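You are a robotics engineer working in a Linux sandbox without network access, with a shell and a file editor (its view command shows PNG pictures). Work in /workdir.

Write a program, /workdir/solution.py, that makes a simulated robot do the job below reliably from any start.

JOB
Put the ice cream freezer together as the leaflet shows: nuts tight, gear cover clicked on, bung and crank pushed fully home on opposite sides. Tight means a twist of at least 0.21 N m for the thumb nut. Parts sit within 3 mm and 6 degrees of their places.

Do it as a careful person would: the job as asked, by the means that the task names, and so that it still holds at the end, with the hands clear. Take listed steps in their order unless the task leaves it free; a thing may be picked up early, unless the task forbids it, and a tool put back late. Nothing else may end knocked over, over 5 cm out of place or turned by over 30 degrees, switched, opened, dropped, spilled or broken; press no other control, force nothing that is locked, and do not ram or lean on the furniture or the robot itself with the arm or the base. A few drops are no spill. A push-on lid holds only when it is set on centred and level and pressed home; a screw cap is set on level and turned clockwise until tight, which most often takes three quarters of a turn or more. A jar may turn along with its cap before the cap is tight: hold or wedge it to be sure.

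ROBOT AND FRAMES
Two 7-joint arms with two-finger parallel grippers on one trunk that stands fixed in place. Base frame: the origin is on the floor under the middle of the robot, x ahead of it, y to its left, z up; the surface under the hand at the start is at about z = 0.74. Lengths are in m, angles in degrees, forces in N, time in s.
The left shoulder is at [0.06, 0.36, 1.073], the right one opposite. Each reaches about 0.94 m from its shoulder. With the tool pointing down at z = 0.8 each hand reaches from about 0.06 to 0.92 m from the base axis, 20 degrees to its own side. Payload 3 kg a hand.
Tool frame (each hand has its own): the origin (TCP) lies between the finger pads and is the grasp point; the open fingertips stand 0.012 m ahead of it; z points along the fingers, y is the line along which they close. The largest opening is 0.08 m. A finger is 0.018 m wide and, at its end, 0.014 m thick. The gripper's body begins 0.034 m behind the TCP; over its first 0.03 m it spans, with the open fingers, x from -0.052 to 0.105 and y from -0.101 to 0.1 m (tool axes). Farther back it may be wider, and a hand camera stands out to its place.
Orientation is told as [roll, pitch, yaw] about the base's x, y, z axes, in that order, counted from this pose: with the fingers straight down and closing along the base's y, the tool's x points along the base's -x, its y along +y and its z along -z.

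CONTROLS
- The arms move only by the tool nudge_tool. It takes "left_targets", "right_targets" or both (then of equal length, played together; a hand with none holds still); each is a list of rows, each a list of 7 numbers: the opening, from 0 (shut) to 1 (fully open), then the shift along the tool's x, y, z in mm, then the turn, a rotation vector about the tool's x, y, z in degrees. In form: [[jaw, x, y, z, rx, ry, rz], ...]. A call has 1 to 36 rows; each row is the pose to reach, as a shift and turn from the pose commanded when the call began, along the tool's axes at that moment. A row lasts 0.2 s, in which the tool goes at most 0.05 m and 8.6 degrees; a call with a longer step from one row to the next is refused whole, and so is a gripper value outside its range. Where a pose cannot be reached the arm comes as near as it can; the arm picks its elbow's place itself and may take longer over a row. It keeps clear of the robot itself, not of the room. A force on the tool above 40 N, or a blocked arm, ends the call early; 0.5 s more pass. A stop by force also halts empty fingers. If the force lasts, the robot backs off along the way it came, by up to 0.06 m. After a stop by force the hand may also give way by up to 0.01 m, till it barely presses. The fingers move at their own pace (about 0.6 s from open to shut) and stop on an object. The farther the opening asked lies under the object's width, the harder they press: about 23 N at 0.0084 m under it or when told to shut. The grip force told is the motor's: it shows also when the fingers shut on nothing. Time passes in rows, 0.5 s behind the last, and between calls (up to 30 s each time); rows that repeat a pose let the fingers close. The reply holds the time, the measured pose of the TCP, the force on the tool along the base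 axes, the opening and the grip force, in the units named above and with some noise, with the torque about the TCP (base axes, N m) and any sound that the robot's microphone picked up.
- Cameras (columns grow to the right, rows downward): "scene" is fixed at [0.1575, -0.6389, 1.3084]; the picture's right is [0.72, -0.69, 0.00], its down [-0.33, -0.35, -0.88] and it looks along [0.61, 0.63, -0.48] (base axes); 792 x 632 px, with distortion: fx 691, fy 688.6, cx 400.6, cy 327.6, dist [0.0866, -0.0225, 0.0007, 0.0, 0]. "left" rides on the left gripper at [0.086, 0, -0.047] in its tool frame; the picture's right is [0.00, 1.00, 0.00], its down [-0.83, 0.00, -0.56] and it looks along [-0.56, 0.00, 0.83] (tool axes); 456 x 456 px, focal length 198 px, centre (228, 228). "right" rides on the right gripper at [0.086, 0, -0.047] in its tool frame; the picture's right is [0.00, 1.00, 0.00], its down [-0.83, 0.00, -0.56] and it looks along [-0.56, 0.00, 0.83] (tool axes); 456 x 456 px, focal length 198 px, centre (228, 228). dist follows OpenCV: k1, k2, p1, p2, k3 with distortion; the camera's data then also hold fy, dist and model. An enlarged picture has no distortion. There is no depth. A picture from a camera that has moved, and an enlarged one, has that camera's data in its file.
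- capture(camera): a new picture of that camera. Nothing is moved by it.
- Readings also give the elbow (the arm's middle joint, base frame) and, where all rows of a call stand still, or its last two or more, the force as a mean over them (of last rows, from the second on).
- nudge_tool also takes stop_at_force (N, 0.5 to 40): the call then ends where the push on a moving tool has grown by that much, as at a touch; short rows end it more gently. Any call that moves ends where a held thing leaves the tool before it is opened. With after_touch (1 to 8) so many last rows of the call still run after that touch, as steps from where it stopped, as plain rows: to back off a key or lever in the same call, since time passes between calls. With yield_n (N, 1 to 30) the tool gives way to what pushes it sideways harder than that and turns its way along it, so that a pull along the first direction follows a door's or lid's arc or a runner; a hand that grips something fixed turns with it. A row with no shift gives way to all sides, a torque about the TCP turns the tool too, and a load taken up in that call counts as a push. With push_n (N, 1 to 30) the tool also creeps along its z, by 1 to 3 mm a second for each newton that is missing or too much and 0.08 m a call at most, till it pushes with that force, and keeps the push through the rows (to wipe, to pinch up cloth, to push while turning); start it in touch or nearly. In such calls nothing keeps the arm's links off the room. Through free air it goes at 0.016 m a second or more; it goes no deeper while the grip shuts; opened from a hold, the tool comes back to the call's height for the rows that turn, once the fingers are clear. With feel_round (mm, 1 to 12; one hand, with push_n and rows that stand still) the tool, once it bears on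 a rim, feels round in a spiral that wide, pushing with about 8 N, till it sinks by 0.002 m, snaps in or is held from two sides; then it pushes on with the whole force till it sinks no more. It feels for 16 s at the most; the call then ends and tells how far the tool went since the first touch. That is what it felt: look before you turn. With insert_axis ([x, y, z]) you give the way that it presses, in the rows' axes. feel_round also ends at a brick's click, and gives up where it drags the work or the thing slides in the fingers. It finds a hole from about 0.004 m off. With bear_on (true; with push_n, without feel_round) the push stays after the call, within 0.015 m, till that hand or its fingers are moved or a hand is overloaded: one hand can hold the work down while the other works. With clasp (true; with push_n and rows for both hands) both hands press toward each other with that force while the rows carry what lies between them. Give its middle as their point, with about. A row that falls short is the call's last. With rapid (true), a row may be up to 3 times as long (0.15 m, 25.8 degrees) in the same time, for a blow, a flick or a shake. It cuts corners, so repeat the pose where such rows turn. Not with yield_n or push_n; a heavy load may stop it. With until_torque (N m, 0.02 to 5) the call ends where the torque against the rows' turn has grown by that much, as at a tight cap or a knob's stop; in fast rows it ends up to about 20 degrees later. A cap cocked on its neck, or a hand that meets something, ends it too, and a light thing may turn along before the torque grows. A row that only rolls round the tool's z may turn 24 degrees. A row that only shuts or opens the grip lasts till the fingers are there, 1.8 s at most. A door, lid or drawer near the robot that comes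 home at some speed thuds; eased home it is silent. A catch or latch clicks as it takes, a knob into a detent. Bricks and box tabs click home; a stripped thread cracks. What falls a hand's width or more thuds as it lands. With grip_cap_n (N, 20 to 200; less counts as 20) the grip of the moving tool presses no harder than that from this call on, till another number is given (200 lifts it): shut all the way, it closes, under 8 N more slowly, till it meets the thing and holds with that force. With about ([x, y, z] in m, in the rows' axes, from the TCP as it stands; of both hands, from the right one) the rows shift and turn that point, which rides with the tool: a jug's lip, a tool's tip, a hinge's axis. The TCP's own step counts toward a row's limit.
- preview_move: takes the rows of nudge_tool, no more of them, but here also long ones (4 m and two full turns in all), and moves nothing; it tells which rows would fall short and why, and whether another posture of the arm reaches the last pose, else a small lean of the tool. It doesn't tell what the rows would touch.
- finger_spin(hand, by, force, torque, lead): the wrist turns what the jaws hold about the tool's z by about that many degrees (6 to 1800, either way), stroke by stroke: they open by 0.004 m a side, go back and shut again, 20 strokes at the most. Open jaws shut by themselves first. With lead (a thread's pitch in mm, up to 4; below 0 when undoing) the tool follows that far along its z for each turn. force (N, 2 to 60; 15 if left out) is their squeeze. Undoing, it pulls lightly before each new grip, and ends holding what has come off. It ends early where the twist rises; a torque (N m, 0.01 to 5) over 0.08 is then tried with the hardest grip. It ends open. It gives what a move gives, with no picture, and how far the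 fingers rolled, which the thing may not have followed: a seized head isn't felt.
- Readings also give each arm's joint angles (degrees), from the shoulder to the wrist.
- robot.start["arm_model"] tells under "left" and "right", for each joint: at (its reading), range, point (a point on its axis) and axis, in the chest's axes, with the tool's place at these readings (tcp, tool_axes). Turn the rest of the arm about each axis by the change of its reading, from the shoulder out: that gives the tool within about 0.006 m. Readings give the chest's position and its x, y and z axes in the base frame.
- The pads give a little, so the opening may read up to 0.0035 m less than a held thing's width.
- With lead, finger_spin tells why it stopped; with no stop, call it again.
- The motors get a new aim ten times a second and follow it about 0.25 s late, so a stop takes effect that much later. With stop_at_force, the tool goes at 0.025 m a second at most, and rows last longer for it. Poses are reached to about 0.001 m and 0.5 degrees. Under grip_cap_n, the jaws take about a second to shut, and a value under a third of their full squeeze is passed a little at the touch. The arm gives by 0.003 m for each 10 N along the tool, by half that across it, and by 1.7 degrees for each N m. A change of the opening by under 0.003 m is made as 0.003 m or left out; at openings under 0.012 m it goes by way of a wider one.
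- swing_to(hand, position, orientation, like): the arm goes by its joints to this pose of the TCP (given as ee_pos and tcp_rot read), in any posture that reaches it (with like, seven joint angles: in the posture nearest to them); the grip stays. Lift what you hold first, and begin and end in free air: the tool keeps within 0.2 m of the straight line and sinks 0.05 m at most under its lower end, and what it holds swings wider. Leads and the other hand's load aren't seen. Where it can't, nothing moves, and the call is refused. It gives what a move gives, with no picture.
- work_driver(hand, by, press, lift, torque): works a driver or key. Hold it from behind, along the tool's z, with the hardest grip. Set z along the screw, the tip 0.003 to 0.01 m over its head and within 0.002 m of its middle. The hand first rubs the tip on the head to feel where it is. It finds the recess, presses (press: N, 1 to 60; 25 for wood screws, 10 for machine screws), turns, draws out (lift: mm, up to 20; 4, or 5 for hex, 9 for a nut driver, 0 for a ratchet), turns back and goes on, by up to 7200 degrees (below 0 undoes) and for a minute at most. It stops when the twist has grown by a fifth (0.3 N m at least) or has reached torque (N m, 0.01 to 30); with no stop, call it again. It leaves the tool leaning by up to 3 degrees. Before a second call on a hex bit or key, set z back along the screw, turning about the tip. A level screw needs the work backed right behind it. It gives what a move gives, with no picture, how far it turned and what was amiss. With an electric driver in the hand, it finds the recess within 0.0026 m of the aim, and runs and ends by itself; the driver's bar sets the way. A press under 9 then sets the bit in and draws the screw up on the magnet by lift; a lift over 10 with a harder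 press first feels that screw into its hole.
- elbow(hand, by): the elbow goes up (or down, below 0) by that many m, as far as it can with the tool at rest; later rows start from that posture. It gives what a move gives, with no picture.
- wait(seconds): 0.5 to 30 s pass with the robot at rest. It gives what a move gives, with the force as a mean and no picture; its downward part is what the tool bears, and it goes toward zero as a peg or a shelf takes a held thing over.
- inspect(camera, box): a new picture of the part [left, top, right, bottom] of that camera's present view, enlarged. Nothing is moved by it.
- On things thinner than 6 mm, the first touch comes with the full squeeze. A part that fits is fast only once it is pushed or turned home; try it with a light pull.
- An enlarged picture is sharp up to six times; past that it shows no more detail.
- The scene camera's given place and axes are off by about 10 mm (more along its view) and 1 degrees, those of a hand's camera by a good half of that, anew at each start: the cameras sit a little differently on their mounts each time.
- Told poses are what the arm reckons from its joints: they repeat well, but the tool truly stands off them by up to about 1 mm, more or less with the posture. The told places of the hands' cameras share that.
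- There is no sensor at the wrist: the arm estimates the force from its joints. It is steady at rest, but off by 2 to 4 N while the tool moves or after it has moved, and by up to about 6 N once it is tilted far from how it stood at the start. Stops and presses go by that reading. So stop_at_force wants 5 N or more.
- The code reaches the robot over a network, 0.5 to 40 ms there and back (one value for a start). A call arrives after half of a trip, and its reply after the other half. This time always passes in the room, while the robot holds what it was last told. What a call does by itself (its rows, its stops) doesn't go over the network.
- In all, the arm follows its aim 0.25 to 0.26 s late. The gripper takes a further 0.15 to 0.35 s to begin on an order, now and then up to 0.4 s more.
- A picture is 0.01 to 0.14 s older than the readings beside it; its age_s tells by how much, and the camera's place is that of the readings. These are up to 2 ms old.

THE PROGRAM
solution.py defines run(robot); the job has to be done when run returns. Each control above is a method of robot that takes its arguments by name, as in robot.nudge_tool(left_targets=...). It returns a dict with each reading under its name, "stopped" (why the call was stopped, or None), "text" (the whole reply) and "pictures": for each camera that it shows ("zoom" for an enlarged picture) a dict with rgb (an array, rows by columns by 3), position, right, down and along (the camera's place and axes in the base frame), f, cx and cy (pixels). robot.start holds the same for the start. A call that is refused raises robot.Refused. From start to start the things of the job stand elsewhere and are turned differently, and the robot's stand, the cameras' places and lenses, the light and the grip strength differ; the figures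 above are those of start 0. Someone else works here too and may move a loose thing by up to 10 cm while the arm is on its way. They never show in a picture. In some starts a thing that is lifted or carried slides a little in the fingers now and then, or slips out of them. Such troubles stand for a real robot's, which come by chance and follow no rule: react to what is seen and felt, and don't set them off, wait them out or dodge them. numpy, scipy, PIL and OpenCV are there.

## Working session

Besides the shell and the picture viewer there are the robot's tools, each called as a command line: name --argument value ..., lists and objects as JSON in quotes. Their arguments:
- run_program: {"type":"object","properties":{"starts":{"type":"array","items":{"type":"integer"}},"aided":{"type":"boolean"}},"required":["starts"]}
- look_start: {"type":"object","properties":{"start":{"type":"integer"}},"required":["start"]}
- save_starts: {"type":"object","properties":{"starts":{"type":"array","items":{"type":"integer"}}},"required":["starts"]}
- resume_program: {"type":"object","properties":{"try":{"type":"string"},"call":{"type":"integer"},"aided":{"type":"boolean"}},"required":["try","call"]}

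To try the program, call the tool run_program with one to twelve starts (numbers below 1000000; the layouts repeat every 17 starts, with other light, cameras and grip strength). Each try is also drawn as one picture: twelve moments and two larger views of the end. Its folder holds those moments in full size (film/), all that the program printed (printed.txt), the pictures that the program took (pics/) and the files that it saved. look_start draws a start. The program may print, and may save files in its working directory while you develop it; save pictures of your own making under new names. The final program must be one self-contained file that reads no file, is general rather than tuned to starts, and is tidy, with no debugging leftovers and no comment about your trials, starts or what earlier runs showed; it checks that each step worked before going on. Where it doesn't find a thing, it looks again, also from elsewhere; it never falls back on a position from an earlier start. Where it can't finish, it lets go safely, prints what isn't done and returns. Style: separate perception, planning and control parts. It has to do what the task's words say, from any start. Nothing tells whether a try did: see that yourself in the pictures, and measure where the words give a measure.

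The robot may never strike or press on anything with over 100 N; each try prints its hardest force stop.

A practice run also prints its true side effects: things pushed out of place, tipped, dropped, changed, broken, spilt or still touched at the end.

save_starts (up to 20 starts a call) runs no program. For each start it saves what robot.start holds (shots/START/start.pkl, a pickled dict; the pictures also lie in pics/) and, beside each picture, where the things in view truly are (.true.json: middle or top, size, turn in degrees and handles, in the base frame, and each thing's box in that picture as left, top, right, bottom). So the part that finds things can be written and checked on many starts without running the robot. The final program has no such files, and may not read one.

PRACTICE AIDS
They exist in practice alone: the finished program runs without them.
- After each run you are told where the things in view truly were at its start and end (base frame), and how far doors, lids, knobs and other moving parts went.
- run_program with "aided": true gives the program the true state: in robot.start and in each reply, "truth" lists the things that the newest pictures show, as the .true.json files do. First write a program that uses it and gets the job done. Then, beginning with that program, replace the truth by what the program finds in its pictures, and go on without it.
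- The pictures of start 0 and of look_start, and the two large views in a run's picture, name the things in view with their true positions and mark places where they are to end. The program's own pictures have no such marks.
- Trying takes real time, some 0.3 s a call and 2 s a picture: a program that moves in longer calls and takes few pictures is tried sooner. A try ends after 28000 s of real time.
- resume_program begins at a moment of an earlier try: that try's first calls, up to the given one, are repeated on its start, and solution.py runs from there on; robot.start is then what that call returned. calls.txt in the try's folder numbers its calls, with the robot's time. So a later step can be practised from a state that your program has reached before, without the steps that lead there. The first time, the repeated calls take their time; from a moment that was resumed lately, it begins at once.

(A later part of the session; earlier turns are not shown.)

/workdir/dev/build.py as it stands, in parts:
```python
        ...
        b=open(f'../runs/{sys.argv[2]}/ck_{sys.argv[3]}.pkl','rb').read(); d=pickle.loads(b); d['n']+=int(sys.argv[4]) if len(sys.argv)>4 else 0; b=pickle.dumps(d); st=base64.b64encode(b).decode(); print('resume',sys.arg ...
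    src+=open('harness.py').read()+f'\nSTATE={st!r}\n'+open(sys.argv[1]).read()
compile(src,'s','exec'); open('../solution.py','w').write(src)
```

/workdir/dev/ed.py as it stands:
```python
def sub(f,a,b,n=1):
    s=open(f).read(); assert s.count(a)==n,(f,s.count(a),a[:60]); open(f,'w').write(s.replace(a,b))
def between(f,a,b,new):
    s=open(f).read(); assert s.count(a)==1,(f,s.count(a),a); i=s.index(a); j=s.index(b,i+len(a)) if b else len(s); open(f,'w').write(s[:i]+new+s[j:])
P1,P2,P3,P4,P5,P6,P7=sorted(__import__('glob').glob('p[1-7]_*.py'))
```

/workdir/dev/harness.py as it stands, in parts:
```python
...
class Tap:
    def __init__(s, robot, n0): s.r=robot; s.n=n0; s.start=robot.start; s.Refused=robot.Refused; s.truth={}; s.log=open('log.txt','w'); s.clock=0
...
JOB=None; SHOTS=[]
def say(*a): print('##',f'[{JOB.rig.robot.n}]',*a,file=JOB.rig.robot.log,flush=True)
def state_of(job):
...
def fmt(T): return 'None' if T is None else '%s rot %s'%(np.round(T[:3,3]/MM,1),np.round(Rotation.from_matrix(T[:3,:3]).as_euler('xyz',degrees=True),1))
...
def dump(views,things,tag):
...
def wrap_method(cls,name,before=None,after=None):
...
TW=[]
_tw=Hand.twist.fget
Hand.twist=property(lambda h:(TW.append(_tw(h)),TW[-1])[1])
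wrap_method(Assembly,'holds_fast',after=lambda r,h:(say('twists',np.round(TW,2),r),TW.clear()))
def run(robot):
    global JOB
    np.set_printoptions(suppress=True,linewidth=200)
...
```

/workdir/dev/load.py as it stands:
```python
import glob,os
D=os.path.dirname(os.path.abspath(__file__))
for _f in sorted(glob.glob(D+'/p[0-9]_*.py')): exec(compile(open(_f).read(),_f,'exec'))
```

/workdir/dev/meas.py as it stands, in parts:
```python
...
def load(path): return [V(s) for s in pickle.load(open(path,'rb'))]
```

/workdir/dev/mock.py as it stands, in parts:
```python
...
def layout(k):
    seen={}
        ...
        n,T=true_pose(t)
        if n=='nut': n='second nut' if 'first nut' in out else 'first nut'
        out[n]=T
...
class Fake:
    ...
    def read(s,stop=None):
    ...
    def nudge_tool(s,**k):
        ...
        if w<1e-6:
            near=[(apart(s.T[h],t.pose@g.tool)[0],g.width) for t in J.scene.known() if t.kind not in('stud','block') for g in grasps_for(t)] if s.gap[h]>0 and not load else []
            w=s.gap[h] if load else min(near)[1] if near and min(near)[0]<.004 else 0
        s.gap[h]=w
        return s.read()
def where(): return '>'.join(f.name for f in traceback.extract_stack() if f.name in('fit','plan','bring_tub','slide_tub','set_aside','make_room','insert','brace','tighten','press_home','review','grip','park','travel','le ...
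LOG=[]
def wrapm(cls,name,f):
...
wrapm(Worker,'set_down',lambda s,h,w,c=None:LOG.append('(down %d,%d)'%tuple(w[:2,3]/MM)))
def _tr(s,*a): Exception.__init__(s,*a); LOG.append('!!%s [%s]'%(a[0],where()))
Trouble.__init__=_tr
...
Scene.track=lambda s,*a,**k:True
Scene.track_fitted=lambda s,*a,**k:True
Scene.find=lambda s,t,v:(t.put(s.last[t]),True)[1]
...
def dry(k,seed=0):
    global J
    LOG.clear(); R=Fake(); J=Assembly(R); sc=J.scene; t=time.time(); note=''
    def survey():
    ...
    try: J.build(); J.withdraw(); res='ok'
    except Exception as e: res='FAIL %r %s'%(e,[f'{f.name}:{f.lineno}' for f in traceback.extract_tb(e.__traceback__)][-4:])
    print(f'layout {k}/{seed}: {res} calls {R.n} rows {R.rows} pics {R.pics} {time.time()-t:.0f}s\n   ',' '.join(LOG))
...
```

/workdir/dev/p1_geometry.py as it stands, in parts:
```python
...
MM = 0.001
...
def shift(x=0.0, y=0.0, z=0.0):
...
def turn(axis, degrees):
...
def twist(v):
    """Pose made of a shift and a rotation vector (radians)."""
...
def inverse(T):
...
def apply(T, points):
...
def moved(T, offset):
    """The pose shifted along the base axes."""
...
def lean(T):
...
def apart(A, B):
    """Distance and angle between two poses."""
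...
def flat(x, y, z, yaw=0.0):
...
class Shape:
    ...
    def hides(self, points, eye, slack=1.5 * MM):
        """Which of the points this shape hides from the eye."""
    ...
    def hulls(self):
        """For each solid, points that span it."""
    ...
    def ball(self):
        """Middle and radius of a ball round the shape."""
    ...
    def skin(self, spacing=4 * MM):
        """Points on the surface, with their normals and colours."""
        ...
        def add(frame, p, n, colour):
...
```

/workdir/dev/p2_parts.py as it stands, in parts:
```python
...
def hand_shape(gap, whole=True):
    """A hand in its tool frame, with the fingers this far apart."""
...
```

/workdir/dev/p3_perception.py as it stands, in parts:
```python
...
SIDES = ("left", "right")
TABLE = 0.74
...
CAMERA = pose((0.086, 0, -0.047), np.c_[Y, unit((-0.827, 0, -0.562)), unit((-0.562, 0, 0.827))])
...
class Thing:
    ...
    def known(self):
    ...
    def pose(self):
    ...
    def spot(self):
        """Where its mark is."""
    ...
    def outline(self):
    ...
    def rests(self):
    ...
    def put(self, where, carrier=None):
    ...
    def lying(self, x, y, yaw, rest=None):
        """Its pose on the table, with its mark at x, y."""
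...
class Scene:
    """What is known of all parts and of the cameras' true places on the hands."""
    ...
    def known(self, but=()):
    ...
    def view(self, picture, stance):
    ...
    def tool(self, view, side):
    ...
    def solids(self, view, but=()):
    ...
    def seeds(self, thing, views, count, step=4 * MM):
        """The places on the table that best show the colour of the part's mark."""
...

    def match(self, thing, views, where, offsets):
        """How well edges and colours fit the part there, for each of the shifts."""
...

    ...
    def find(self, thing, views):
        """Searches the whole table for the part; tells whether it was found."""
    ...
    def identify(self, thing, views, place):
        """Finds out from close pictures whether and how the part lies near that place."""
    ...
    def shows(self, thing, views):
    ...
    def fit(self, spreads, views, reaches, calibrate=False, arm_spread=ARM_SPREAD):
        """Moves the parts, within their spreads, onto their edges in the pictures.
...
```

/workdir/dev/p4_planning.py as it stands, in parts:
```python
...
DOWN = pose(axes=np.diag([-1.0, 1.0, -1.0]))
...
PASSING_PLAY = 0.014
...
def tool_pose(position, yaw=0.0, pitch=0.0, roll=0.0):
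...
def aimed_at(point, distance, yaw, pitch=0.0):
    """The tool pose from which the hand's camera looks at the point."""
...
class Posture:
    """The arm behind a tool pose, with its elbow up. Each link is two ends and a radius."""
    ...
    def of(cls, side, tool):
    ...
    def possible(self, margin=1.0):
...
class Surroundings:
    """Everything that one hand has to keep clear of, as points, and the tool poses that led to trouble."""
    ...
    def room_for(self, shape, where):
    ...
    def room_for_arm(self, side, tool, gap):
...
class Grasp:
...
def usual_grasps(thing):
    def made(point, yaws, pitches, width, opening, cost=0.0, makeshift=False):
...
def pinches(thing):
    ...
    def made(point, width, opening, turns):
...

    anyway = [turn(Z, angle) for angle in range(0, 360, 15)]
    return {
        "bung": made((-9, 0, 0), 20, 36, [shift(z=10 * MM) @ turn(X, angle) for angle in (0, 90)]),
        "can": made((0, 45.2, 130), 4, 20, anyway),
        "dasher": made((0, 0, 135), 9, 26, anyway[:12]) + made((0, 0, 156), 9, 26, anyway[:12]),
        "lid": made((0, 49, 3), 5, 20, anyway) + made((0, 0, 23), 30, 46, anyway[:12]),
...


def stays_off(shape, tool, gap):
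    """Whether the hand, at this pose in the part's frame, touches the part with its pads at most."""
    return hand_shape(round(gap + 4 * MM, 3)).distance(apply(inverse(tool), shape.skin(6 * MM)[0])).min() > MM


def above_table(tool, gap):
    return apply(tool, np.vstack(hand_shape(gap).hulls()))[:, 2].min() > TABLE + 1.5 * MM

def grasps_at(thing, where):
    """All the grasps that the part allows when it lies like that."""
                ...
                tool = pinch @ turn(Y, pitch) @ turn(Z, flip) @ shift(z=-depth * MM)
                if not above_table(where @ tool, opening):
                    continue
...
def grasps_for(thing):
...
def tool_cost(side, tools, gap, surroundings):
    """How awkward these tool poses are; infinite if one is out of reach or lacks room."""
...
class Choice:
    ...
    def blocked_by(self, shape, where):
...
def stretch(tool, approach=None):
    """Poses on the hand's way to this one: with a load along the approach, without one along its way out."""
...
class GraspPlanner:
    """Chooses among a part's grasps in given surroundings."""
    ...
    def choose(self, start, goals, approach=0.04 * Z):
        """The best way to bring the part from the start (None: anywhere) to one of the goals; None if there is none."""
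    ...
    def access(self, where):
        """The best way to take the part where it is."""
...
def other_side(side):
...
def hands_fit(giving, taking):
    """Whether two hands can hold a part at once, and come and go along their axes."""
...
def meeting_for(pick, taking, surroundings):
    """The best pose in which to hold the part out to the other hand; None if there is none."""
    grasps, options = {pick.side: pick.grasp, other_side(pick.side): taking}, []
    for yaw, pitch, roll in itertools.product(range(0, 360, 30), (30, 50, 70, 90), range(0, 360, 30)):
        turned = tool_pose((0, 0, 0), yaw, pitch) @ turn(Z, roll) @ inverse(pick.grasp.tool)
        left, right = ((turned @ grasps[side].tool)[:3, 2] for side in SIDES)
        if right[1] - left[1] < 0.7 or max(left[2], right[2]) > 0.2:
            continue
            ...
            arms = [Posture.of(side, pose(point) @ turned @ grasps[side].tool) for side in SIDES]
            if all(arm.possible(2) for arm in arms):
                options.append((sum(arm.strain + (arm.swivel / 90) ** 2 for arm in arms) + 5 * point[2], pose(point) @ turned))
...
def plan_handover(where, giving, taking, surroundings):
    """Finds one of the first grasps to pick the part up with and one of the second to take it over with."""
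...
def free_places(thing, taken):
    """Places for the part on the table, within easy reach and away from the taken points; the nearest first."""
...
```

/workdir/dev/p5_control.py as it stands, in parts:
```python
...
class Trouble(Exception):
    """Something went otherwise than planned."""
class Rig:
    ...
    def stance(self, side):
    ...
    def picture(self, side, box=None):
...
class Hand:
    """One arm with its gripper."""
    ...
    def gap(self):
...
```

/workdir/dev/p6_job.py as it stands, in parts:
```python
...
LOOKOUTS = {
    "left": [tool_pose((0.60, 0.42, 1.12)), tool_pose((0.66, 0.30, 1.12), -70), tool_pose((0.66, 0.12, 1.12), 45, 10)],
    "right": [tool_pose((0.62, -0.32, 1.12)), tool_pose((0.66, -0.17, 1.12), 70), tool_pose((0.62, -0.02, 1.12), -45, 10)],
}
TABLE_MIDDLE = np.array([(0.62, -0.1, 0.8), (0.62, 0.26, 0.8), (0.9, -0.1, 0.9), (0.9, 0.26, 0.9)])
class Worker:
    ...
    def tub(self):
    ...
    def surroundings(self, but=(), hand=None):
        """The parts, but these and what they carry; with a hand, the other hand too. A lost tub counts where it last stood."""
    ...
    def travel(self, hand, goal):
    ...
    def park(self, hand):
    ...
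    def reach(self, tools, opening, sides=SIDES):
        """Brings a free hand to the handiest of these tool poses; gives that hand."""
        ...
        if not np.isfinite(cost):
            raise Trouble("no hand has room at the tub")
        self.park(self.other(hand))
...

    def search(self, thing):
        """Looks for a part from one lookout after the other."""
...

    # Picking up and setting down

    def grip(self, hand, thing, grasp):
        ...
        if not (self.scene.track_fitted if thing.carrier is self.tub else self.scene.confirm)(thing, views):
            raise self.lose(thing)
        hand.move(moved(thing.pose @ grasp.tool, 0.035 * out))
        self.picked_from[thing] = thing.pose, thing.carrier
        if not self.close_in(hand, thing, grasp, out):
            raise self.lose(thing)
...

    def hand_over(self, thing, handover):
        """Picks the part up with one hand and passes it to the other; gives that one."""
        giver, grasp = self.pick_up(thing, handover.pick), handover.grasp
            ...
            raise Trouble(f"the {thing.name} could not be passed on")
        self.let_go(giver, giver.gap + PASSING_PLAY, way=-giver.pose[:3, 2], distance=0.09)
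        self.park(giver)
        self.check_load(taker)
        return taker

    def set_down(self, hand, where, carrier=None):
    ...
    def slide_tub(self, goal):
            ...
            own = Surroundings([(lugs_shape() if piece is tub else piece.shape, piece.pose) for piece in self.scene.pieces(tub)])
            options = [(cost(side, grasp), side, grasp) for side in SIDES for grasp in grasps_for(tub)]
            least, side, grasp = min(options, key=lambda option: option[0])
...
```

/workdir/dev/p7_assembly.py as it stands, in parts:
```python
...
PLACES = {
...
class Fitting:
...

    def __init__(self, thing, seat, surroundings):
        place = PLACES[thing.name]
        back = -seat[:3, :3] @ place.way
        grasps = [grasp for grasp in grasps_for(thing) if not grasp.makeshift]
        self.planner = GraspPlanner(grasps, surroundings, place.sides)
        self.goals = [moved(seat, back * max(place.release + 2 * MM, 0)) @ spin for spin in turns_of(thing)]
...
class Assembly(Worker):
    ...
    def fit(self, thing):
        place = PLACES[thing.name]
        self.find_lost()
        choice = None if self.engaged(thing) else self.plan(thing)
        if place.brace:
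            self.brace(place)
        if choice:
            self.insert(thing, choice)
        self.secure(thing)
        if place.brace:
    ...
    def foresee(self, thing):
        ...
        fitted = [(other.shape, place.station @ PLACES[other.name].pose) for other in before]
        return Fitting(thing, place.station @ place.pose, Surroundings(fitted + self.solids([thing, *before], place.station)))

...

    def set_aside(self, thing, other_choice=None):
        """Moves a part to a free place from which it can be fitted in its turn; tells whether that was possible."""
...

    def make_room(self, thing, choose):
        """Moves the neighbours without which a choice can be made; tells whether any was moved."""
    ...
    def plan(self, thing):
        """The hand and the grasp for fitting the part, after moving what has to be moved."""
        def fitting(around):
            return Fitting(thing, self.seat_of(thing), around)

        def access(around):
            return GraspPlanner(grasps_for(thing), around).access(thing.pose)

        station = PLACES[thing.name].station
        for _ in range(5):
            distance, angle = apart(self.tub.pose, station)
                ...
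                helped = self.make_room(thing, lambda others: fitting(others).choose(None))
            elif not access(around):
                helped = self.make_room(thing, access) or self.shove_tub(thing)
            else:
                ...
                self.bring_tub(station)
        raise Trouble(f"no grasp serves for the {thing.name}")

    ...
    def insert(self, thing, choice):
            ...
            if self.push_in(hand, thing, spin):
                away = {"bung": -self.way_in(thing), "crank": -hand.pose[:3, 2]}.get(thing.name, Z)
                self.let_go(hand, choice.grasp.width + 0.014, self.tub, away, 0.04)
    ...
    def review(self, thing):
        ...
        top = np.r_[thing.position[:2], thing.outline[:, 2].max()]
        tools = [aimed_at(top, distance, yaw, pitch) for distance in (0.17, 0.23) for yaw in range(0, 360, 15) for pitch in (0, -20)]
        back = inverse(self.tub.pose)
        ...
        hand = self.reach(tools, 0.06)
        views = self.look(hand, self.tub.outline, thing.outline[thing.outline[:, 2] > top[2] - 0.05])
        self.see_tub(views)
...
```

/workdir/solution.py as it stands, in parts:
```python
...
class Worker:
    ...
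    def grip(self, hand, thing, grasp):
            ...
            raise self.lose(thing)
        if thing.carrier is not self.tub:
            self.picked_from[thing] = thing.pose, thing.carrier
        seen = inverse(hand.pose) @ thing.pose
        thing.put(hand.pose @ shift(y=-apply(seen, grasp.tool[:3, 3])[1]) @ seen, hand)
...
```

```bash
cd /workdir/dev; python3 - <<'E'
from ed import *
sub(P6,'''        self.picked_from[thing] = thing.pose, thing.carrier
        if not self.close_in''','''        if thing.carrier is not self.tub:
            self.picked_from[thing] = thing.pose, thing.carrier
        if not self.close_in''')
sub(P6,'''    def hand_over(self, thing, handover):
        """Picks the part up with one hand and passes it to the other; gives that one."""''','''    def hand_over(self, thing, handover, where):
        """Picks the part up with one hand and passes it to the other, which sets it down there."""''')
sub(P6,'''        self.let_go(giver, giver.gap + PASSING_PLAY''','''        self.picked_from[thing] = where, None
        self.let_go(giver, giver.gap + PASSING_PLAY''')
sub(P6,'''        self.check_load(taker)
        return taker
''','''        self.check_load(taker)
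        self.set_down(taker, where)
''')
sub(P6,'for grasp in grasps_for(tub)]','for grasp in usual_grasps(tub)]')
sub(P6,'raise Trouble("no hand has room at the tub")','raise Trouble("no hand has room there")')
between(P6,'    def search(self, thing):','    # Picking up and setting down','''    def vantage(self, point, distances, unlike=()):
        """Brings a free hand to where its camera sees the point, otherwise than from these tool poses; gives that hand."""
        back = inverse(self.tub.pose)
        tools = [aimed_at(point, *way) for way in itertools.product(distances, range(0, 360, 15), (0, -20))]
        tools = [tool for tool in tools if all(apart(tool, other)[1] > 70 for other in unlike)
                 and not self.tub.shape.hides(apply(back, [point]), (back @ tool @ CAMERA)[:3, 3]).any()]
        return self.reach(tools, 0.06)

    def examine(self, thing, place):
        """Looks closely at a place from two sides; tells whether the part lies there."""
        radius, views = thing.shape.ball()[1], []
        middle = np.r_[place, TABLE + radius / 2]
        for _ in range(2):
            earlier = [view.stance.tools[view.side] for view in views]
            hand = self.vantage(middle, (0.15 + 1.6 * radius, 0.22 + 1.6 * radius), earlier)
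            views += self.look(hand, middle + 1.3 * radius * np.vstack([np.eye(3), -np.eye(3)]))
        return self.scene.identify(thing, views, place)

    def search(self, thing):
        """Looks for a part from one lookout after the other, and closely wherever its colour shows."""
        near, views, examined = self.last_seen.get(thing, pose(TABLE_MIDDLE.mean(0)))[:2, 3], [], []
        for side in SIDES if near[1] > 0 else SIDES[::-1]:
            hand = self.hands[side]
            for lookout in sorted(LOOKOUTS[side], key=lambda tool: np.linalg.norm(tool[:2, 3] - near)):
                self.park(self.other(hand))
                self.travel(hand, lookout)
                views += self.look(hand, None)
                if len(views) < 2:
                    continue
                if thing.kind in ("tub", "dasher") and self.find(thing, views):
                    return
                for place in self.scene.suspects(thing, views, near) if thing is not self.tub else []:
                    if all(np.linalg.norm(place - other) > 0.03 for other in examined):
                        examined.append(place)
                        if self.examine(thing, place):
                            return
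        raise Trouble(f"the {thing.name} was not found")

''')
sub(P3,'''    def match(self, thing, views, where, offsets):''','''    def suspects(self, thing, views, near):
        """The places where a lost part is likeliest to lie."""
        return sorted(self.seeds(thing, views, 3), key=lambda place: np.linalg.norm(place - near))[:2]

    def match(self, thing, views, where, offsets):''')
between(P4,'def above_table(tool, gap):','def grasps_at','''def lowest(tool, gap):
    """How far the hand stays above the table."""
    return apply(tool, np.vstack(hand_shape(round(gap, 3)).hulls()))[:, 2].min() - TABLE


''')
sub(P4,'if not above_table(where @ tool, opening):','if lowest(where @ tool, opening) < 1.2 * MM:')

sub(P7,'def __init__(self, thing, seat, surroundings):','def __init__(self, thing, grasps, seat, surroundings):')
sub(P7,'''        grasps = [grasp for grasp in grasps_for(thing) if not grasp.makeshift]
        self.planner = GraspPlanner(grasps, surroundings, place.sides)''','''        self.planner = GraspPlanner([grasp for grasp in grasps if not grasp.makeshift], surroundings, place.sides)''')
sub(P7,'''        return Fitting(thing, place.station @ place.pose, Surroundings(fitted + self.solids([thing, *before], place.station)))''',
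'''        around = Surroundings(fitted + self.solids([thing, *before], place.station))
        return Fitting(thing, usual_grasps(thing), place.station @ place.pose, around)''')
sub(P7,'''        self.find_lost()
        choice =''','''        self.find_lost()
        for other in self.loose():
            if other.tumbled and other.kind != "dasher":
                self.stand_up(other)
        if thing.kind == "gear" and not self.engaged(thing):
            self.square_dasher()
        choice =''')
between(P7,'    def set_aside(self','    def make_room','''    def best_place(self, thing, planner, start, other_choice=None):
        """The way to a free place from which the part can be fitted in its turn, and where it hinders none before it."""
        fitting = self.foresee(thing)
        if not planner.grasps or not fitting.choose(None):
            return None
        taken = [apply(other.pose, other.shape.skin(6 * MM)[0]) for other in self.scene.known([thing])]
        taken.append(self.tub_track(0.12, [PLACES[name].station for name in self.to_do[:2]]))
        sooner = [self.foresee(other).choose(other.pose) for other in self.loose()[:self.loose().index(thing)]]
        options = []
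        for place in free_places(thing, np.vstack(taken))[::3]:
            goals = [thing.lying(*place, thing.yaw + angle) for angle in range(0, 360, 30)]
            for group in ([goal] for goal in goals) if thing.period else [goals]:
                if other_choice and other_choice.blocked_by(thing.shape, group[0]):
                    continue
                if (later := fitting.choose(group[0])) and (now := planner.choose(start, group)):
                    hindered = sum(choice.blocked_by(thing.shape, now.goal) for choice in sooner if choice)
                    options.append((later.cost + now.cost + 3 * hindered + 8 * np.linalg.norm(place - thing.spot[:2]), now))
            if len(options) > (24 if thing.period else 8):
                break
        return min(options, key=lambda option: option[0])[1] if options else None

    def set_aside(self, thing, other_choice=None):
        """Moves a part to a better place, in its usual rest; tells whether that was possible."""
        grasps = [grasp for grasp in grasps_for(thing) if lowest(thing.lying(0, 0, 0) @ grasp.tool, grasp.opening) > 0]
        planner = GraspPlanner(grasps, self.surroundings([thing]))
        if thing.kind == "dasher" or not planner.access(thing.pose):
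            return False
        if choice := self.best_place(thing, planner, thing.pose, other_choice):
            self.set_down(self.pick_up(thing, choice), choice.goal)
        return bool(choice)

    def stand_up(self, thing):
        """Brings a tumbled part back to its usual rest, if need be by way of the other hand."""
        for _ in range(3):
            if self.set_aside(thing):
                return
            around = self.surroundings([thing])
            if handover := plan_handover(thing.pose, grasps_for(thing), usual_grasps(thing), around):
                planner = GraspPlanner([handover.grasp], around, [other_side(handover.pick.side)])
                if choice := self.best_place(thing, planner, None):
                    return self.hand_over(thing, handover, choice.goal)
            if not self.get_at(thing):
                break
        raise self.lose(thing)

    def get_at(self, thing):
        """Moves what keeps the hands from a part; tells whether anything was moved."""
        grasps = grasps_for(thing)
        return self.make_room(thing, lambda around: GraspPlanner(grasps, around).access(thing.pose)) or self.shove_tub(thing)

''')
between(P7,'        def fitting(around):','        station = PLACES','''        def fitting(around):
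            return Fitting(thing, grasps, self.seat_of(thing), around)

''')
sub(P7,'        station = PLACES[thing.name].station\n','        station, grasps = PLACES[thing.name].station, grasps_for(thing)\n')
sub(P7,'''            elif not access(around):
                helped = self.make_room(thing, access) or self.shove_tub(thing)''','''            elif not GraspPlanner(grasps, around).access(thing.pose):
                helped = self.get_at(thing)''')
sub(P7,'''        raise Trouble(f"no grasp serves for the {thing.name}")''','''        self.lose(thing)
        raise Trouble(f"no grasp serves for the {thing.name}")''')
between(P7,'        tools = [aimed_at(top','        views = self.look(hand, self.tub.outline, thing.outline[','''        hand = self.vantage(top, (0.17, 0.23))
''')
sub(P7,'''"crank": -hand.pose[:3, 2]}.get(thing.name, Z)''','''"crank": -hand.pose[:3, 2]}.get(thing.name)''')
sub(P7,'''                away = {"bung": -self.way_in(thing), "crank": -hand.pose[:3, 2]}.get(thing.name)
''','''                away = -self.way_in(thing) if thing.kind == "bung" else None
''')
# harness
sub('harness.py','''TW=[]
_tw=Hand.twist.fget
Hand.twist=property(lambda h:(TW.append(_tw(h)),TW[-1])[1])
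wrap_method(Assembly,'holds_fast',after=lambda r,h:(say('twists',np.round(TW,2),r),TW.clear()))
''','''wrap_method(Assembly,'holds_fast',after=lambda r,h:say('holds_fast',r))
def _ident(r,s,thing,views,place):
    say('identify',thing.name,np.round(place/MM),fmt(thing.local),'tumbled' if r and thing.tumbled else '')
    keep(f'id_{JOB.rig.robot.n}',views,thing=thing.name,place=place)
def keep(name,views,**k):
    pickle.dump(dict(state=state_of(JOB),views=[({a:b for a,b in v.picture.items()},v.stance.side,v.stance.tools,v.stance.gaps,id(v.stance)) for v in views],**k),open(f'views_{name}.pkl','wb'))
wrap_method(Scene,'identify',after=_ident)
wrap_method(Scene,'suspects',after=lambda r,s,t,v,near:(say('suspects',t.name,np.round(np.array(r)/MM).tolist(),'near',np.round(near/MM)),keep(f'su_{JOB.rig.robot.n}',v,thing=t.name,near=near)))
wrap_method(Worker,'hand_over',before=lambda s,t,h,w:say('hand_over',t.name,h.pick.side,'A',fmt(h.meeting@h.pick.grasp.tool),'B',fmt(h.meeting@h.grasp.tool)))
''')
sub('mock.py',"for g in grasps_for(t)] if s.gap[h]>0","for g in usual_grasps(t)] if s.gap[h]>0")
sub('mock.py',"            w=s.gap[h] if load else","            if J.closing is not None: near=[(0,J.closing)]; J.closing=None\n            w=s.gap[h] if load else")
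sub('mock.py',"def _tr(s,*a)","wrapm(Hand,'take_hold',lambda h,w:setattr(J,'closing',w))\nwrapm(Worker,'hand_over',lambda s,t,h,w:LOG.append('HANDOVER %s A %s B %s'%(h.pick.side,fmt(h.meeting@h.pick.grasp.tool@DOWN),fmt(h.meeting@h.grasp.tool@DOWN))))\ndef _tr(s,*a)")
sub('mock.py',"J=Assembly(R); sc=J.scene;","J=Assembly(R); J.closing=None; sc=J.scene;")
sub('mock.py',"'right','turn_over'","'stand_up','hand_over','square_dasher'")
sub('mock.py',"Scene.track_fitted=","Scene.track_tub=lambda s,*a,**k:True\nScene.track_fitted=")
E
export OMP_NUM_THREADS=1; (python3 mock.py 3 0 > /tmp/m1.txt 2>&1 & python3 mock.py 9 5 > /tmp/m2.txt 2>&1; wait); cat /tmp/m1.txt /tmp/m2.txt | cut -c1-400
```

```text
layout 3/0: ok calls 315 rows 1729 pics 106 43s
    bung/l (down 570,216) first/l (down 630,-140) second/l (down 590,-120) tub/l bung/l tub/l can/l dasher/l lid/l frame/r first/r second/r gear/l cover/r crank/r
layout 0/0: ok calls 301 rows 1664 pics 103 40s
    first/l (down 630,-160) second/l (down 590,220) tub/l bung/l tub/l can/l dasher/l lid/l frame/r first/r second/l gear/l cover/r crank/r
layout 9/0: ok calls 318 rows 1818 pics 106 47s
    first/l (down 610,220) can/l (down 750,440) second/l (down 610,-120) tub/l bung/l tub/l can/l dasher/l lid/l frame/r first/l second/r gear/l cover/r crank/r
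layout 5/0: ok calls 313 rows 1707 pics 106 42s
    bung/l (down 672,256) first/l (down 610,-120) second/l (down 610,220) tub/l bung/l tub/l can/l dasher/l lid/l frame/r first/r second/l gear/l cover/r crank/r
```

```bash
cd /workdir/dev; export OMP_NUM_THREADS=1; cat > mock2.py <<'E'
# dry run of righting: layout, part, rest index, seed
import sys
args=sys.argv[1:]; sys.argv=sys.argv[:1]; __name__='m'
exec(open('mock.py').read())
def scenario(k,name,ri,seed):
    global J
    LOG.clear(); R=Fake(); J=Assembly(R); J.closing=None; sc=J.scene; t=time.time()
    for n,T in layout(k).items():
        if n in sc.things: sc[n].put(T)
    sc['dasher'].put(sc['dasher'].pose,sc['block'])
    for h in J.hands.values(): J.park(h)
    sc['tub'].put(PLACES[name].station if name!='bung' else sc['tub'].pose)
    for n in ORDER[:ORDER.index(name)]: sc[n].put(sc['tub'].pose@PLACES[n].pose,sc['tub']); J.to_do.pop(0)
    for n in ('first nut','second nut'):
        if n in J.to_do and name!='bung': sc[n].put(flat(*{'first nut':(.61,.22),'second nut':(.61,-.12)}[n],TABLE))
    th=sc[name]; rng=np.random.RandomState(seed*100+k); others=J.surroundings([th])
    for i in range(200):
        w=th.lying(*(th.spot[:2]+rng.normal(0,.03+i*.001,2)),rng.uniform(0,360),th.rests[ri]); o=apply(w,np.vstack(th.shape.hulls()))
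        if others.room_for(th.shape,w)>.002 and o[:,0].min()>.53 and o[:,0].max()<.95: break
    th.put(w); where0=fmt(w); n=len(grasps_for(th))
    try: J.fit(th); res='ok'
    except Exception as e: res='FAIL %r %s'%(e,[f'{f.name}:{f.lineno}' for f in traceback.extract_tb(e.__traceback__)][-4:])
    print(f'{k}/{name}/{ri}/{seed} {where0} grasps {n}: {res} calls {R.n} {time.time()-t:.0f}s\n   ',' '.join(LOG))
    seen=set()
    for f in R.flags:
        if f[0] not in seen: seen.add(f[0]); print('    flag',*f)
    sys.stdout.flush()
for a in args:
    k,name,ri,seed=a.split('/'); scenario(int(k),name.replace('_',' '),int(ri),int(seed))
E
(timeout 550 python3 mock2.py 0/first_nut/2/0 0/first_nut/1/0 0/gear/1/0 0/gear/3/0 0/cover/1/0 0/cover/2/0 0/bung/1/0 > /tmp/m1.txt 2>&1 & timeout 550 python3 mock2.py 0/dasher/1/0 0/dasher/2/0 0/can/1/0 0/lid/1/0 0/lid/2/0 0/frame/1/0 0/crank/1/0 > /tmp/m2.txt 2>&1; wait); cat /tmp/m1.txt /tmp/m2.txt | cut -c1-420
```

```text
0/first nut/2/0 [663 232 755] rot [180   0  37] grasps 24: FAIL Trouble('the first nut is not where it should be') ['scenario:21', 'fit:109', 'stand_up:238'] calls 33 22s
    tub/r tub/l tub/l !!the first nut is not where it should be [fit>stand_up]
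/workdir/dev/mock2.py:29: UserWarning: Gimbal lock detected. Setting third angle to zero since it is not possible to uniquely determine all angles.
  k,name,ri,seed=a.split('/'); scenario(int(k),name.replace('_',' '),int(ri),int(seed))
0/first nut/1/0 [673 240 754] rot [143  90   0] grasps 12: ok calls 55 27s
    HANDOVER left A [ 630  280 1020] rot [ 90  60 150] B [ 628  273 1023] rot [ 45  30 -30] first/l (down 670,-160) first/r
0/gear/1/0 [719 455 762] rot [180  47  37] grasps 13: ok calls 50 35s
    HANDOVER left A [ 630 -200  940] rot [ 0 50 90] B [ 630 -221  936] rot [100   0   0] gear/l (down 630,-140) gear/r
0/gear/3/0 [714 451 762] rot [180   0  37] grasps 144: FAIL Trouble('the gear is not where it should be') ['scenario:21', 'fit:109', 'stand_up:238'] calls 32 28s
    tub/l tub/l tub/l !!the gear is not where it should be [fit>stand_up]
0/cover/1/0 [ 855 -250  777] rot [180  52  37] grasps 15: ok calls 49 27s
    HANDOVER right A [ 630 -200  940] rot [ -90   60 -150] B [ 632 -175  965] rot [-41  -7 -19] cover/r (down 630,-140) cover/r
0/cover/2/0 [ 841 -260  782] rot [180   0  37] grasps 168: FAIL Trouble('no clear way for the right hand') ['stand_up:235', 'g:60', 'hand_over:207', 'travel:50'] calls 10 31s
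    HANDOVER right A [ 630  280 1020] rot [  0  70 -90] B [ 630  313 1017] rot [-100  -60    9] cover/r !!no clear way for the right hand [fit>stand_up>hand_over>travel]
0/bung/1/0 [610 304 758] rot [-47 -90   0] grasps 12: FAIL Trouble('the bung is not where it should be') ['scenario:21', 'fit:109', 'stand_up:238'] calls 25 9s
    lid/l (down 690,340) tub/l !!the bung is not where it should be [fit>stand_up]
/workdir/dev/mock2.py:29: UserWarning: Gimbal lock detected. Setting third angle to zero since it is not possible to uniquely determine all angles.
  k,name,ri,seed=a.split('/'); scenario(int(k),name.replace('_',' '),int(ri),int(seed))
0/dasher/1/0 [831 517 780] rot [127  90   0] grasps 16: FAIL Trouble('no grasp serves for the dasher') ['scenario:21', 'fit:112', 'plan:298'] calls 2 17s
    !!the dasher is not where it should be [fit>plan] !!no grasp serves for the dasher [fit>plan]
0/dasher/2/0 [770 382 776] rot [  90   60 -175] grasps 16: FAIL Trouble('no grasp serves for the dasher') ['scenario:21', 'fit:112', 'plan:298'] calls 2 16s
    !!the dasher is not where it should be [fit>plan] !!no grasp serves for the dasher [fit>plan]
0/can/1/0 [767 194 786] rot [-43  90   0] grasps 4: FAIL Trouble('the can is not where it should be') ['scenario:21', 'fit:109', 'stand_up:238'] calls 2 1s
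    !!the can is not where it should be [fit>stand_up]
0/lid/1/0 [731 314 772] rot [180  25  37] grasps 0: FAIL Trouble('the lid is not where it should be') ['scenario:21', 'fit:109', 'stand_up:238'] calls 2 1s
    !!the lid is not where it should be [fit>stand_up]
0/lid/2/0 [727 311 768] rot [180   0  37] grasps 0: FAIL Trouble('the lid is not where it should be') ['scenario:21', 'fit:109', 'stand_up:238'] calls 2 3s
    !!the lid is not where it should be [fit>stand_up]
0/frame/1/0 [783 -92 777] rot [180   4 167] grasps 19: ok calls 68 16s
    tub/l HANDOVER right A [ 630  280 1020] rot [  0 -50  90] B [ 630  296 1047] rot [-180   80  -90] frame/r (down 790,620) tub/r frame/l
<string>:60: UserWarning: Gimbal lock detected. Setting third angle to zero since it is not possible to uniquely determine all angles.
/workdir/dev/p5_control.py:22: UserWarning: Gimbal lock detected. Setting third angle to zero since it is not possible to uniquely determine all angles.
  self.reading = getattr(self.robot, control)(**arguments)
0/crank/1/0 [ 783 -313  752] rot [ -90    0 -143] grasps 12: ok calls 59 13s
    HANDOVER right A [ 630 -200 1020] rot [ 90 -90   0] B [ 702 -203 1059] rot [  0 -75 -90] crank/r (down 576,-215) crank/r
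```

```bash
cd /workdir/dev; export OMP_NUM_THREADS=1; cat > d2.py <<'E'
exec(open('off.py').read())
import warnings; warnings.simplefilter('ignore')
sc=Scene(); sc['tub'].put(BUILD_STATION)
around=Surroundings([(t.shape,t.pose) for t in sc.known()])
for name,ri in (('first nut',2),('gear',3),('bung',1),('cover',2)):
    th=sc[name]; th.put(th.lying(.66,.3,37,th.rests[ri])); t=time.time()
    giving,taking=grasps_for(th),usual_grasps(th)
    picks=[p for p in (GraspPlanner([g],around,[s]).access(th.pose) for g in giving for s in SIDES) if p]
    pairs=sorted([(p.cost+g.cost+2*p.grasp.tool[:3,2]@g.tool[:3,2],p,g) for p in picks for g in taking],key=lambda x:x[0])
    print(name,len(giving),len(picks),len(pairs),round(time.time()-t,1)); t=time.time()
    ok=[(i,p,g) for i,(c,p,g) in enumerate(pairs[:300]) if hands_fit(p.grasp,g)]
    print(' fit',len(ok),[i for i,_,_ in ok[:10]],round(time.time()-t,1)); t=time.time()
    for i,p,g in ok[:3]:
        m=meeting_for(p,g,around); print('  ',i,p.side,fmt(p.grasp.tool),fmt(g.tool),m is not None and (fmt(m@p.grasp.tool@DOWN),fmt(m@g.tool@DOWN)),round(time.time()-t,1))
    th.put(None)
E
python3 d2.py 2>&1 | cut -c1-300
```

```text
first nut 24 21 2016 0.3
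 fit 78 [1, 3, 5, 7, 9, 21, 22, 23, 31, 32] 1.0
   1 left [0. 0. 1.] rot [0. 0. 0.] [ 0.   0.  13.5] rot [180.   0. 105.] False 0.3
   3 left [0. 0. 1.] rot [  0.   0. 180.] [ 0.   0.  13.5] rot [180.   0. 105.] False 0.6
   5 left [0. 0. 1.] rot [ 0.  0. 15.] [ 0.   0.  13.5] rot [180.   0. 105.] False 0.9
gear 144 89 1780 1.3
 fit 160 [1, 3, 5, 7, 9, 11, 13, 15, 17, 19] 1.6
   1 left [0. 0. 2.] rot [ 0. 15.  0.] [ 0.  0. 23.] rot [180.   0. -90.] ('[ 630. -200. 1020.] rot [-53.9 -54.5 -30.6]', '[ 632.7 -220.7 1017.5] rot [97.8 28.  11.2]') 0.4
   3 left [0. 0. 2.] rot [ 0. 15.  0.] [ 0.  0. 23.] rot [180.   0.  90.] ('[ 630.  280. 1100.] rot [-90. -60.  -0.]', '[ 632.7  259.7 1104.7] rot [-75. -30. 180.]') 0.8
   5 left [0. 0. 2.] rot [  0. -15. 180.] [ 0.  0. 23.] rot [180.   0. -90.] ('[ 630. -200.  940.] rot [-0. 70. 90.]', '[ 630.  -220.9  938.2] rot [95.  0. -0.]') 1.1
bung 12 10 100 0.1
 fit 0 [] 0.3
cover 168 95 9120 1.7
 fit 300 [0, 1, 2, 3, 4, 5, 6, 7, 8, 9] 2.0
   0 left [0. 0. 9.] rot [0. 0. 0.] [ 0.  0. 42.] rot [180.   0.  30.] False 0.3
   1 left [0. 0. 9.] rot [0. 0. 0.] [ 0.  0. 42.] rot [180.   0. 105.] False 0.6
   2 left [0. 0. 9.] rot [  0.   0. 180.] [ 0.  0. 42.] rot [180.   0.  30.] False 0.9
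```

```bash
cd /workdir/dev; export OMP_NUM_THREADS=1; cat > d3.py <<'E'
exec(open('off.py').read())
for side,yaws in (('left',(30,60,90,120,150)),('right',(-30,-60,-90,-120,-150))):
  for pt in ((.63,.04,1.1),(.63,-.2,.98),(.63,.28,.98),(.5,0,1.1)):
    out=[]
    for yaw in yaws:
        T=tool_pose(pt,yaw,90); p=Posture.of(side,T)
        out.append('d%s s%.0f b%.0f sw%.0f r%.0f'%(np.round(T[:2,2],1),p.slack/MM,p.bend,p.swivel,p.roll))
    print(side,pt,' | '.join(out))
p=Posture.of('right',tool_pose((.5563,-.0694,.9396),46.5,0,90)); print(p.bend,p.swivel,p.roll)
E
python3 d3.py 2>&1 | cut -c1-300; grep -n "^483 \|^482 " ../runs/033_start44/calls.txt | cut -c1-300; python3 - <<'E'
import pickle
st=pickle.load(open('/workdir/shots/0/start.pkl','rb'))
for j in st['arm_model']['right']['joints'] if isinstance(st['arm_model']['right'],dict) and 'joints' in st['arm_model']['right'] else [st['arm_model']['right']]: print(j)
E
```

```text
left (0.63, 0.04, 1.1) d[-0.9 -0.5] s-3 b138 sw81 r122 | d[-0.5 -0.9] s95 b107 sw79 r101 | d[-0. -1.] s195 b81 sw98 r93 | d[ 0.5 -0.9] s253 b55 sw130 r78 | d[ 0.9 -0.5] s258 b42 sw179 r46
left (0.63, -0.2, 0.98) d[-0.9 -0.5] s-89 b120 sw80 r116 | d[-0.5 -0.9] s21 b91 sw90 r106 | d[-0. -1.] s98 b65 sw115 r87 | d[ 0.5 -0.9] s126 b47 sw155 r63 | d[ 0.9 -0.5] s126 b47 sw-156 r28
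left (0.63, 0.28, 0.98) d[-0.9 -0.5] s-0 b152 sw58 r100 | d[-0.5 -0.9] s83 b121 sw60 r87 | d[-0. -1.] s186 b98 sw79 r82 | d[ 0.5 -0.9] s281 b80 sw107 r73 | d[ 0.9 -0.5] s339 b67 sw146 r59
left (0.5, 0, 1.1) d[-0.9 -0.5] s96 b124 sw65 r95 | d[-0.5 -0.9] s202 b100 sw81 r92 | d[-0. -1.] s297 b75 sw106 r86 | d[ 0.5 -0.9] s339 b51 sw144 r68 | d[ 0.9 -0.5] s340 b46 sw-163 r34
right (0.63, 0.04, 1.1) d[-0.9  0.5] s-22 b132 sw-82 r123 | d[-0.5  0.9] s80 b101 sw-83 r104 | d[-0.  1.] s173 b74 sw-104 r93 | d[0.5 0.9] s216 b49 sw-138 r75 | d[0.9 0.5] s217 b40 sw171 r38
right (0.63, -0.2, 0.98) d[-0.9  0.5] s4 b144 sw-58 r97 | d[-0.5  0.9] s95 b115 sw-65 r88 | d[-0.  1.] s199 b93 sw-86 r81 | d[0.5 0.9] s286 b76 sw-117 r71 | d[0.9 0.5] s330 b64 sw-158 r55
right (0.63, 0.28, 0.98) d[-0.9  0.5] s-129 b116 sw-82 r117 | d[-0.5  0.9] s-16 b85 sw-91 r118 | d[-0.  1.] s53 b58 sw-116 r92 | d[0.5 0.9] s70 b38 sw-158 r62 | d[0.9 0.5] s70 b41 sw147 r19
right (0.5, 0, 1.1) d[-0.9  0.5] s96 b124 sw-65 r95 | d[-0.5  0.9] s202 b100 sw-81 r92 | d[-0.  1.] s297 b75 sw-106 r86 | d[0.5 0.9] s339 b51 sw-144 r68 | d[0.9 0.5] s340 b46 sw163 r34
114.66104850329859 -62.351619256237655 -6.765358796800797
482:482 894.8 s inspect
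483:483 897.8 s nudge_tool
{'at': [11.32, 11.69, 4.63, 93.36, -1.04, 74.9, 16.23], 'range': [[-164.0, 164.0], [-99.0, 99.0], [-164.0, 164.0], [6.0, 174.0], [-164.0, 164.0], [-33.0, 179.0], [-209.0, 119.0]], 'point': [[0.06, -0.36, 0.0], [0.06, -0.36, 0.0], [0.1228, -0.3474, 0.3094], [0.2004, -0.3251, 0.2928], [0.5777, -0.2176, 0.273], [0.5777, -0.2176, 0.273], [0.6624, -0.1933, 0.1662]], 'axis': [[0.0, 0.0, 1.0], [-0.1962, 0.9806, 0.0], [0.1987, 0.0397, 0.9793], [-0.2731, 0.9618, 0.0164], [0.928, 0.2679, -0.2589], [-0.2777, 0.9607, -0.0012], [0.0019, -0.0007, -1.0]], 'slides': [False, False, False, False, False, False, False], 'tcp': [0.6626, -0.1933, 0.0662], 'tool_axes': [[-1.0, 0.0018, -0.0019], [0.0018, 1.0, -0.0007], [0.0019, -0.0007, -1.0]]}
```

```bash
cd /workdir/dev; export OMP_NUM_THREADS=1; python3 - <<'E'
from ed import *
sub(P4,'if all(arm.possible(2) for arm in arms):','if all(arm.possible(1.2) for arm in arms):')
sub(P4,'range(0, 360, 30), (30, 50, 70, 90), range(0, 360, 30)','range(0, 360, 15), (30, 50, 70, 90, 110), range(0, 360, 30)')
sub(P4,'max(left[2], right[2]) > 0.2','max(left[2], right[2]) > 0.4')
sub(P4,'''"bung": made((-9, 0, 0), 20, 36, [shift(z=10 * MM) @ turn(X, angle) for angle in (0, 90)]),''','''"bung": made((-9, 0, 0), 20, 36, round_peg) + made((13, 0, 0), 12, 28, round_peg),''')
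sub(P4,'''    anyway = [turn(Z, angle) for angle in range(0, 360, 15)]
    return {''','''    anyway = [turn(Z, angle) for angle in range(0, 360, 15)]
    round_peg = [shift(z=10 * MM) @ turn(X, angle) for angle in (0, 90)]
    return {''')
sub(P4,'round(gap + 4 * MM, 3)','round(max(gap + 4 * MM, 12 * MM), 3)')
sub(P4,'made((0, 45.2, 130), 4, 20, anyway)','made((0, 45.2, 131), 4, 22, anyway)')
sub(P4,'made((0, 0, 135), 9, 26, anyway[:12]) + made((0, 0, 156), 9, 26, anyway[:12])','made((0, 0, 150), 9, 26, anyway[:12]) + made((0, 0, 166), 9, 26, anyway[:12])')
E
cat > d4.py <<'E'
exec(open('off.py').read())
import warnings; warnings.simplefilter('ignore')
sc=Scene(); sc['tub'].put(BUILD_STATION); sc['can'].put(BUILD_STATION@PLACES['can'].pose,sc['tub'])
around=Surroundings([(t.shape,t.pose) for t in sc.known()])
th=sc['dasher']
for ri in (1,2):
  th.put(th.lying(.76,.42,180,th.rests[ri])); seat=BUILD_STATION@PLACES['dasher'].pose
  for g in grasps_for(th):
    s='z%.0f lean@pick %.0f @seat %.0f cam %+.1f'%(g.tool[2,3]/MM,lean(th.pose@g.tool@DOWN),lean(g.tool@DOWN),g.tool[2,0])
    s+=' pick %.1f |'%tool_cost('left',stretch(th.pose@g.tool),g.opening,around)
    for spin in (0,180):
        T=seat@turn(Z,spin)@g.tool; p=Posture.of('left',T)
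        s+=' room %.0f/%.0f/%.0f b%.0f sw%.0f r%.0f %s|'%(*[around.room_for_arm('left',moved(T,h*Z),.02)/MM for h in (0,.012,.025)],p.bend,p.swivel,p.roll,p.possible())
    print(s)
  print()
E
python3 d4.py 2>&1 | cut -c1-300
```

```text
z150 lean@pick 0 @seat 90 cam -1.0 pick 0.7 | room 0/0/0 b123 sw74 r-72 False| room 0/0/0 b90 sw-91 r-174 False|
z150 lean@pick 0 @seat 90 cam +1.0 pick 0.0 | room 0/0/0 b123 sw74 r108 False| room 0/0/0 b90 sw-91 r6 True|
z150 lean@pick 15 @seat 75 cam -1.0 pick inf | room 0/0/0 b112 sw59 r-82 True| room 0/0/0 b77 sw-82 r-178 False|
z150 lean@pick 15 @seat 75 cam +1.0 pick inf | room 0/0/0 b112 sw59 r98 True| room 0/0/0 b77 sw-82 r2 True|
z150 lean@pick 30 @seat 60 cam -0.9 pick inf | room 0/0/0 b100 sw48 r-86 True| room 0/0/0 b65 sw-72 r175 False|
z150 lean@pick 30 @seat 60 cam +0.9 pick inf | room 0/0/11 b100 sw48 r94 True| room 0/0/4 b65 sw-72 r-5 True|
z150 lean@pick 45 @seat 45 cam -0.7 pick inf | room 0/0/4 b86 sw38 r-86 True| room 0/0/0 b55 sw-58 r164 False|
z157 lean@pick 60 @seat 30 cam -0.5 pick inf | room 13/23/34 b74 sw28 r-82 True| room 0/0/11 b49 sw-40 r150 True|
z166 lean@pick 0 @seat 90 cam -1.0 pick 0.7 | room 0/0/0 b123 sw74 r-70 False| room 0/0/0 b90 sw-91 r-175 False|
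z166 lean@pick 0 @seat 90 cam +1.0 pick 0.1 | room 0/0/0 b123 sw74 r110 False| room 0/0/0 b90 sw-91 r5 True|
z166 lean@pick 15 @seat 75 cam -1.0 pick inf | room 0/0/0 b113 sw59 r-82 True| room 0/0/0 b77 sw-82 r-179 False|
z166 lean@pick 15 @seat 75 cam +1.0 pick inf | room 0/0/10 b113 sw59 r98 True| room 0/0/0 b77 sw-82 r1 True|
z166 lean@pick 30 @seat 60 cam -0.9 pick inf | room 0/0/0 b100 sw48 r-85 True| room 0/0/0 b66 sw-71 r173 False|
z166 lean@pick 30 @seat 60 cam +0.9 pick inf | room 3/13/24 b100 sw48 r95 True| room 0/7/18 b66 sw-71 r-7 True|
z166 lean@pick 45 @seat 45 cam -0.7 pick inf | room 0/6/15 b88 sw38 r-85 True| room 0/0/0 b56 sw-57 r163 False|
z166 lean@pick 60 @seat 30 cam -0.5 pick inf | room 19/29/40 b75 sw28 r-82 True| room 0/6/17 b50 sw-40 r149 True|
z170 lean@pick 75 @seat 15 cam -0.3 pick inf | room 23/35/40 b63 sw16 r-75 True| room 23/35/40 b49 sw-19 r132 True|

z157 lean@pick 60 @seat 30 cam -0.5 pick inf | room 6/12/22 b93 sw17 r-102 True| room 6/12/22 b28 sw-47 r129 True|
z150 lean@pick 45 @seat 45 cam -0.7 pick inf | room 0/0/4 b118 sw26 r-97 False| room 0/0/4 b30 sw-79 r160 False|
z150 lean@pick 30 @seat 60 cam +0.9 pick inf | room 0/0/0 b128 sw35 r85 False| room 0/0/0 b41 sw-102 r0 True|
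z150 lean@pick 30 @seat 60 cam -0.9 pick inf | room 0/0/0 b128 sw35 r-95 False| room 0/0/0 b41 sw-102 r-180 False|
z150 lean@pick 15 @seat 75 cam +1.0 pick inf | room 0/0/0 b138 sw45 r90 False| room 0/0/0 b56 sw-115 r13 True|
z150 lean@pick 15 @seat 75 cam -1.0 pick inf | room 0/0/0 b138 sw45 r-90 False| room 0/0/0 b56 sw-115 r-167 False|
z150 lean@pick 0 @seat 90 cam +1.0 pick 0.0 | room 0/0/0 b146 sw58 r98 False| room 0/0/0 b73 sw-122 r20 False|
z150 lean@pick 0 @seat 90 cam -1.0 pick 0.7 | room 0/0/0 b146 sw58 r-82 False| room 0/0/0 b73 sw-122 r-160 False|
z166 lean@pick 60 @seat 30 cam -0.5 pick inf | room 11/21/32 b93 sw17 r-101 True| room 11/21/32 b28 sw-46 r127 True|
z166 lean@pick 45 @seat 45 cam -0.7 pick inf | room 0/6/15 b119 sw26 r-97 False| room 0/6/15 b30 sw-77 r158 False|
z166 lean@pick 30 @seat 60 cam +0.9 pick inf | room 0/1/9 b129 sw35 r86 False| room 0/1/9 b40 sw-100 r-1 True|
z166 lean@pick 30 @seat 60 cam -0.9 pick inf | room 0/0/0 b129 sw35 r-94 False| room 0/0/0 b40 sw-100 r179 False|
z166 lean@pick 15 @seat 75 cam +1.0 pick inf | room 0/0/1 b138 sw46 r91 False| room 0/0/1 b55 sw-114 r11 True|
z166 lean@pick 15 @seat 75 cam -1.0 pick inf | room 0/0/0 b138 sw46 r-89 False| room 0/0/0 b55 sw-114 r-169 False|
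z166 lean@pick 0 @seat 90 cam +1.0 pick 0.1 | room 0/0/0 b146 sw59 r99 False| room 0/0/0 b72 sw-122 r19 False|
z166 lean@pick 0 @seat 90 cam -1.0 pick 0.7 | room 0/0/0 b146 sw59 r-81 False| room 0/0/0 b72 sw-122 r-161 False|
z164 lean@pick 15 @seat 105 cam -1.0 pick 0.6 | room 0/0/0 b153 sw76 r-68 False| room 0/0/0 b90 sw-126 r-156 False|
```

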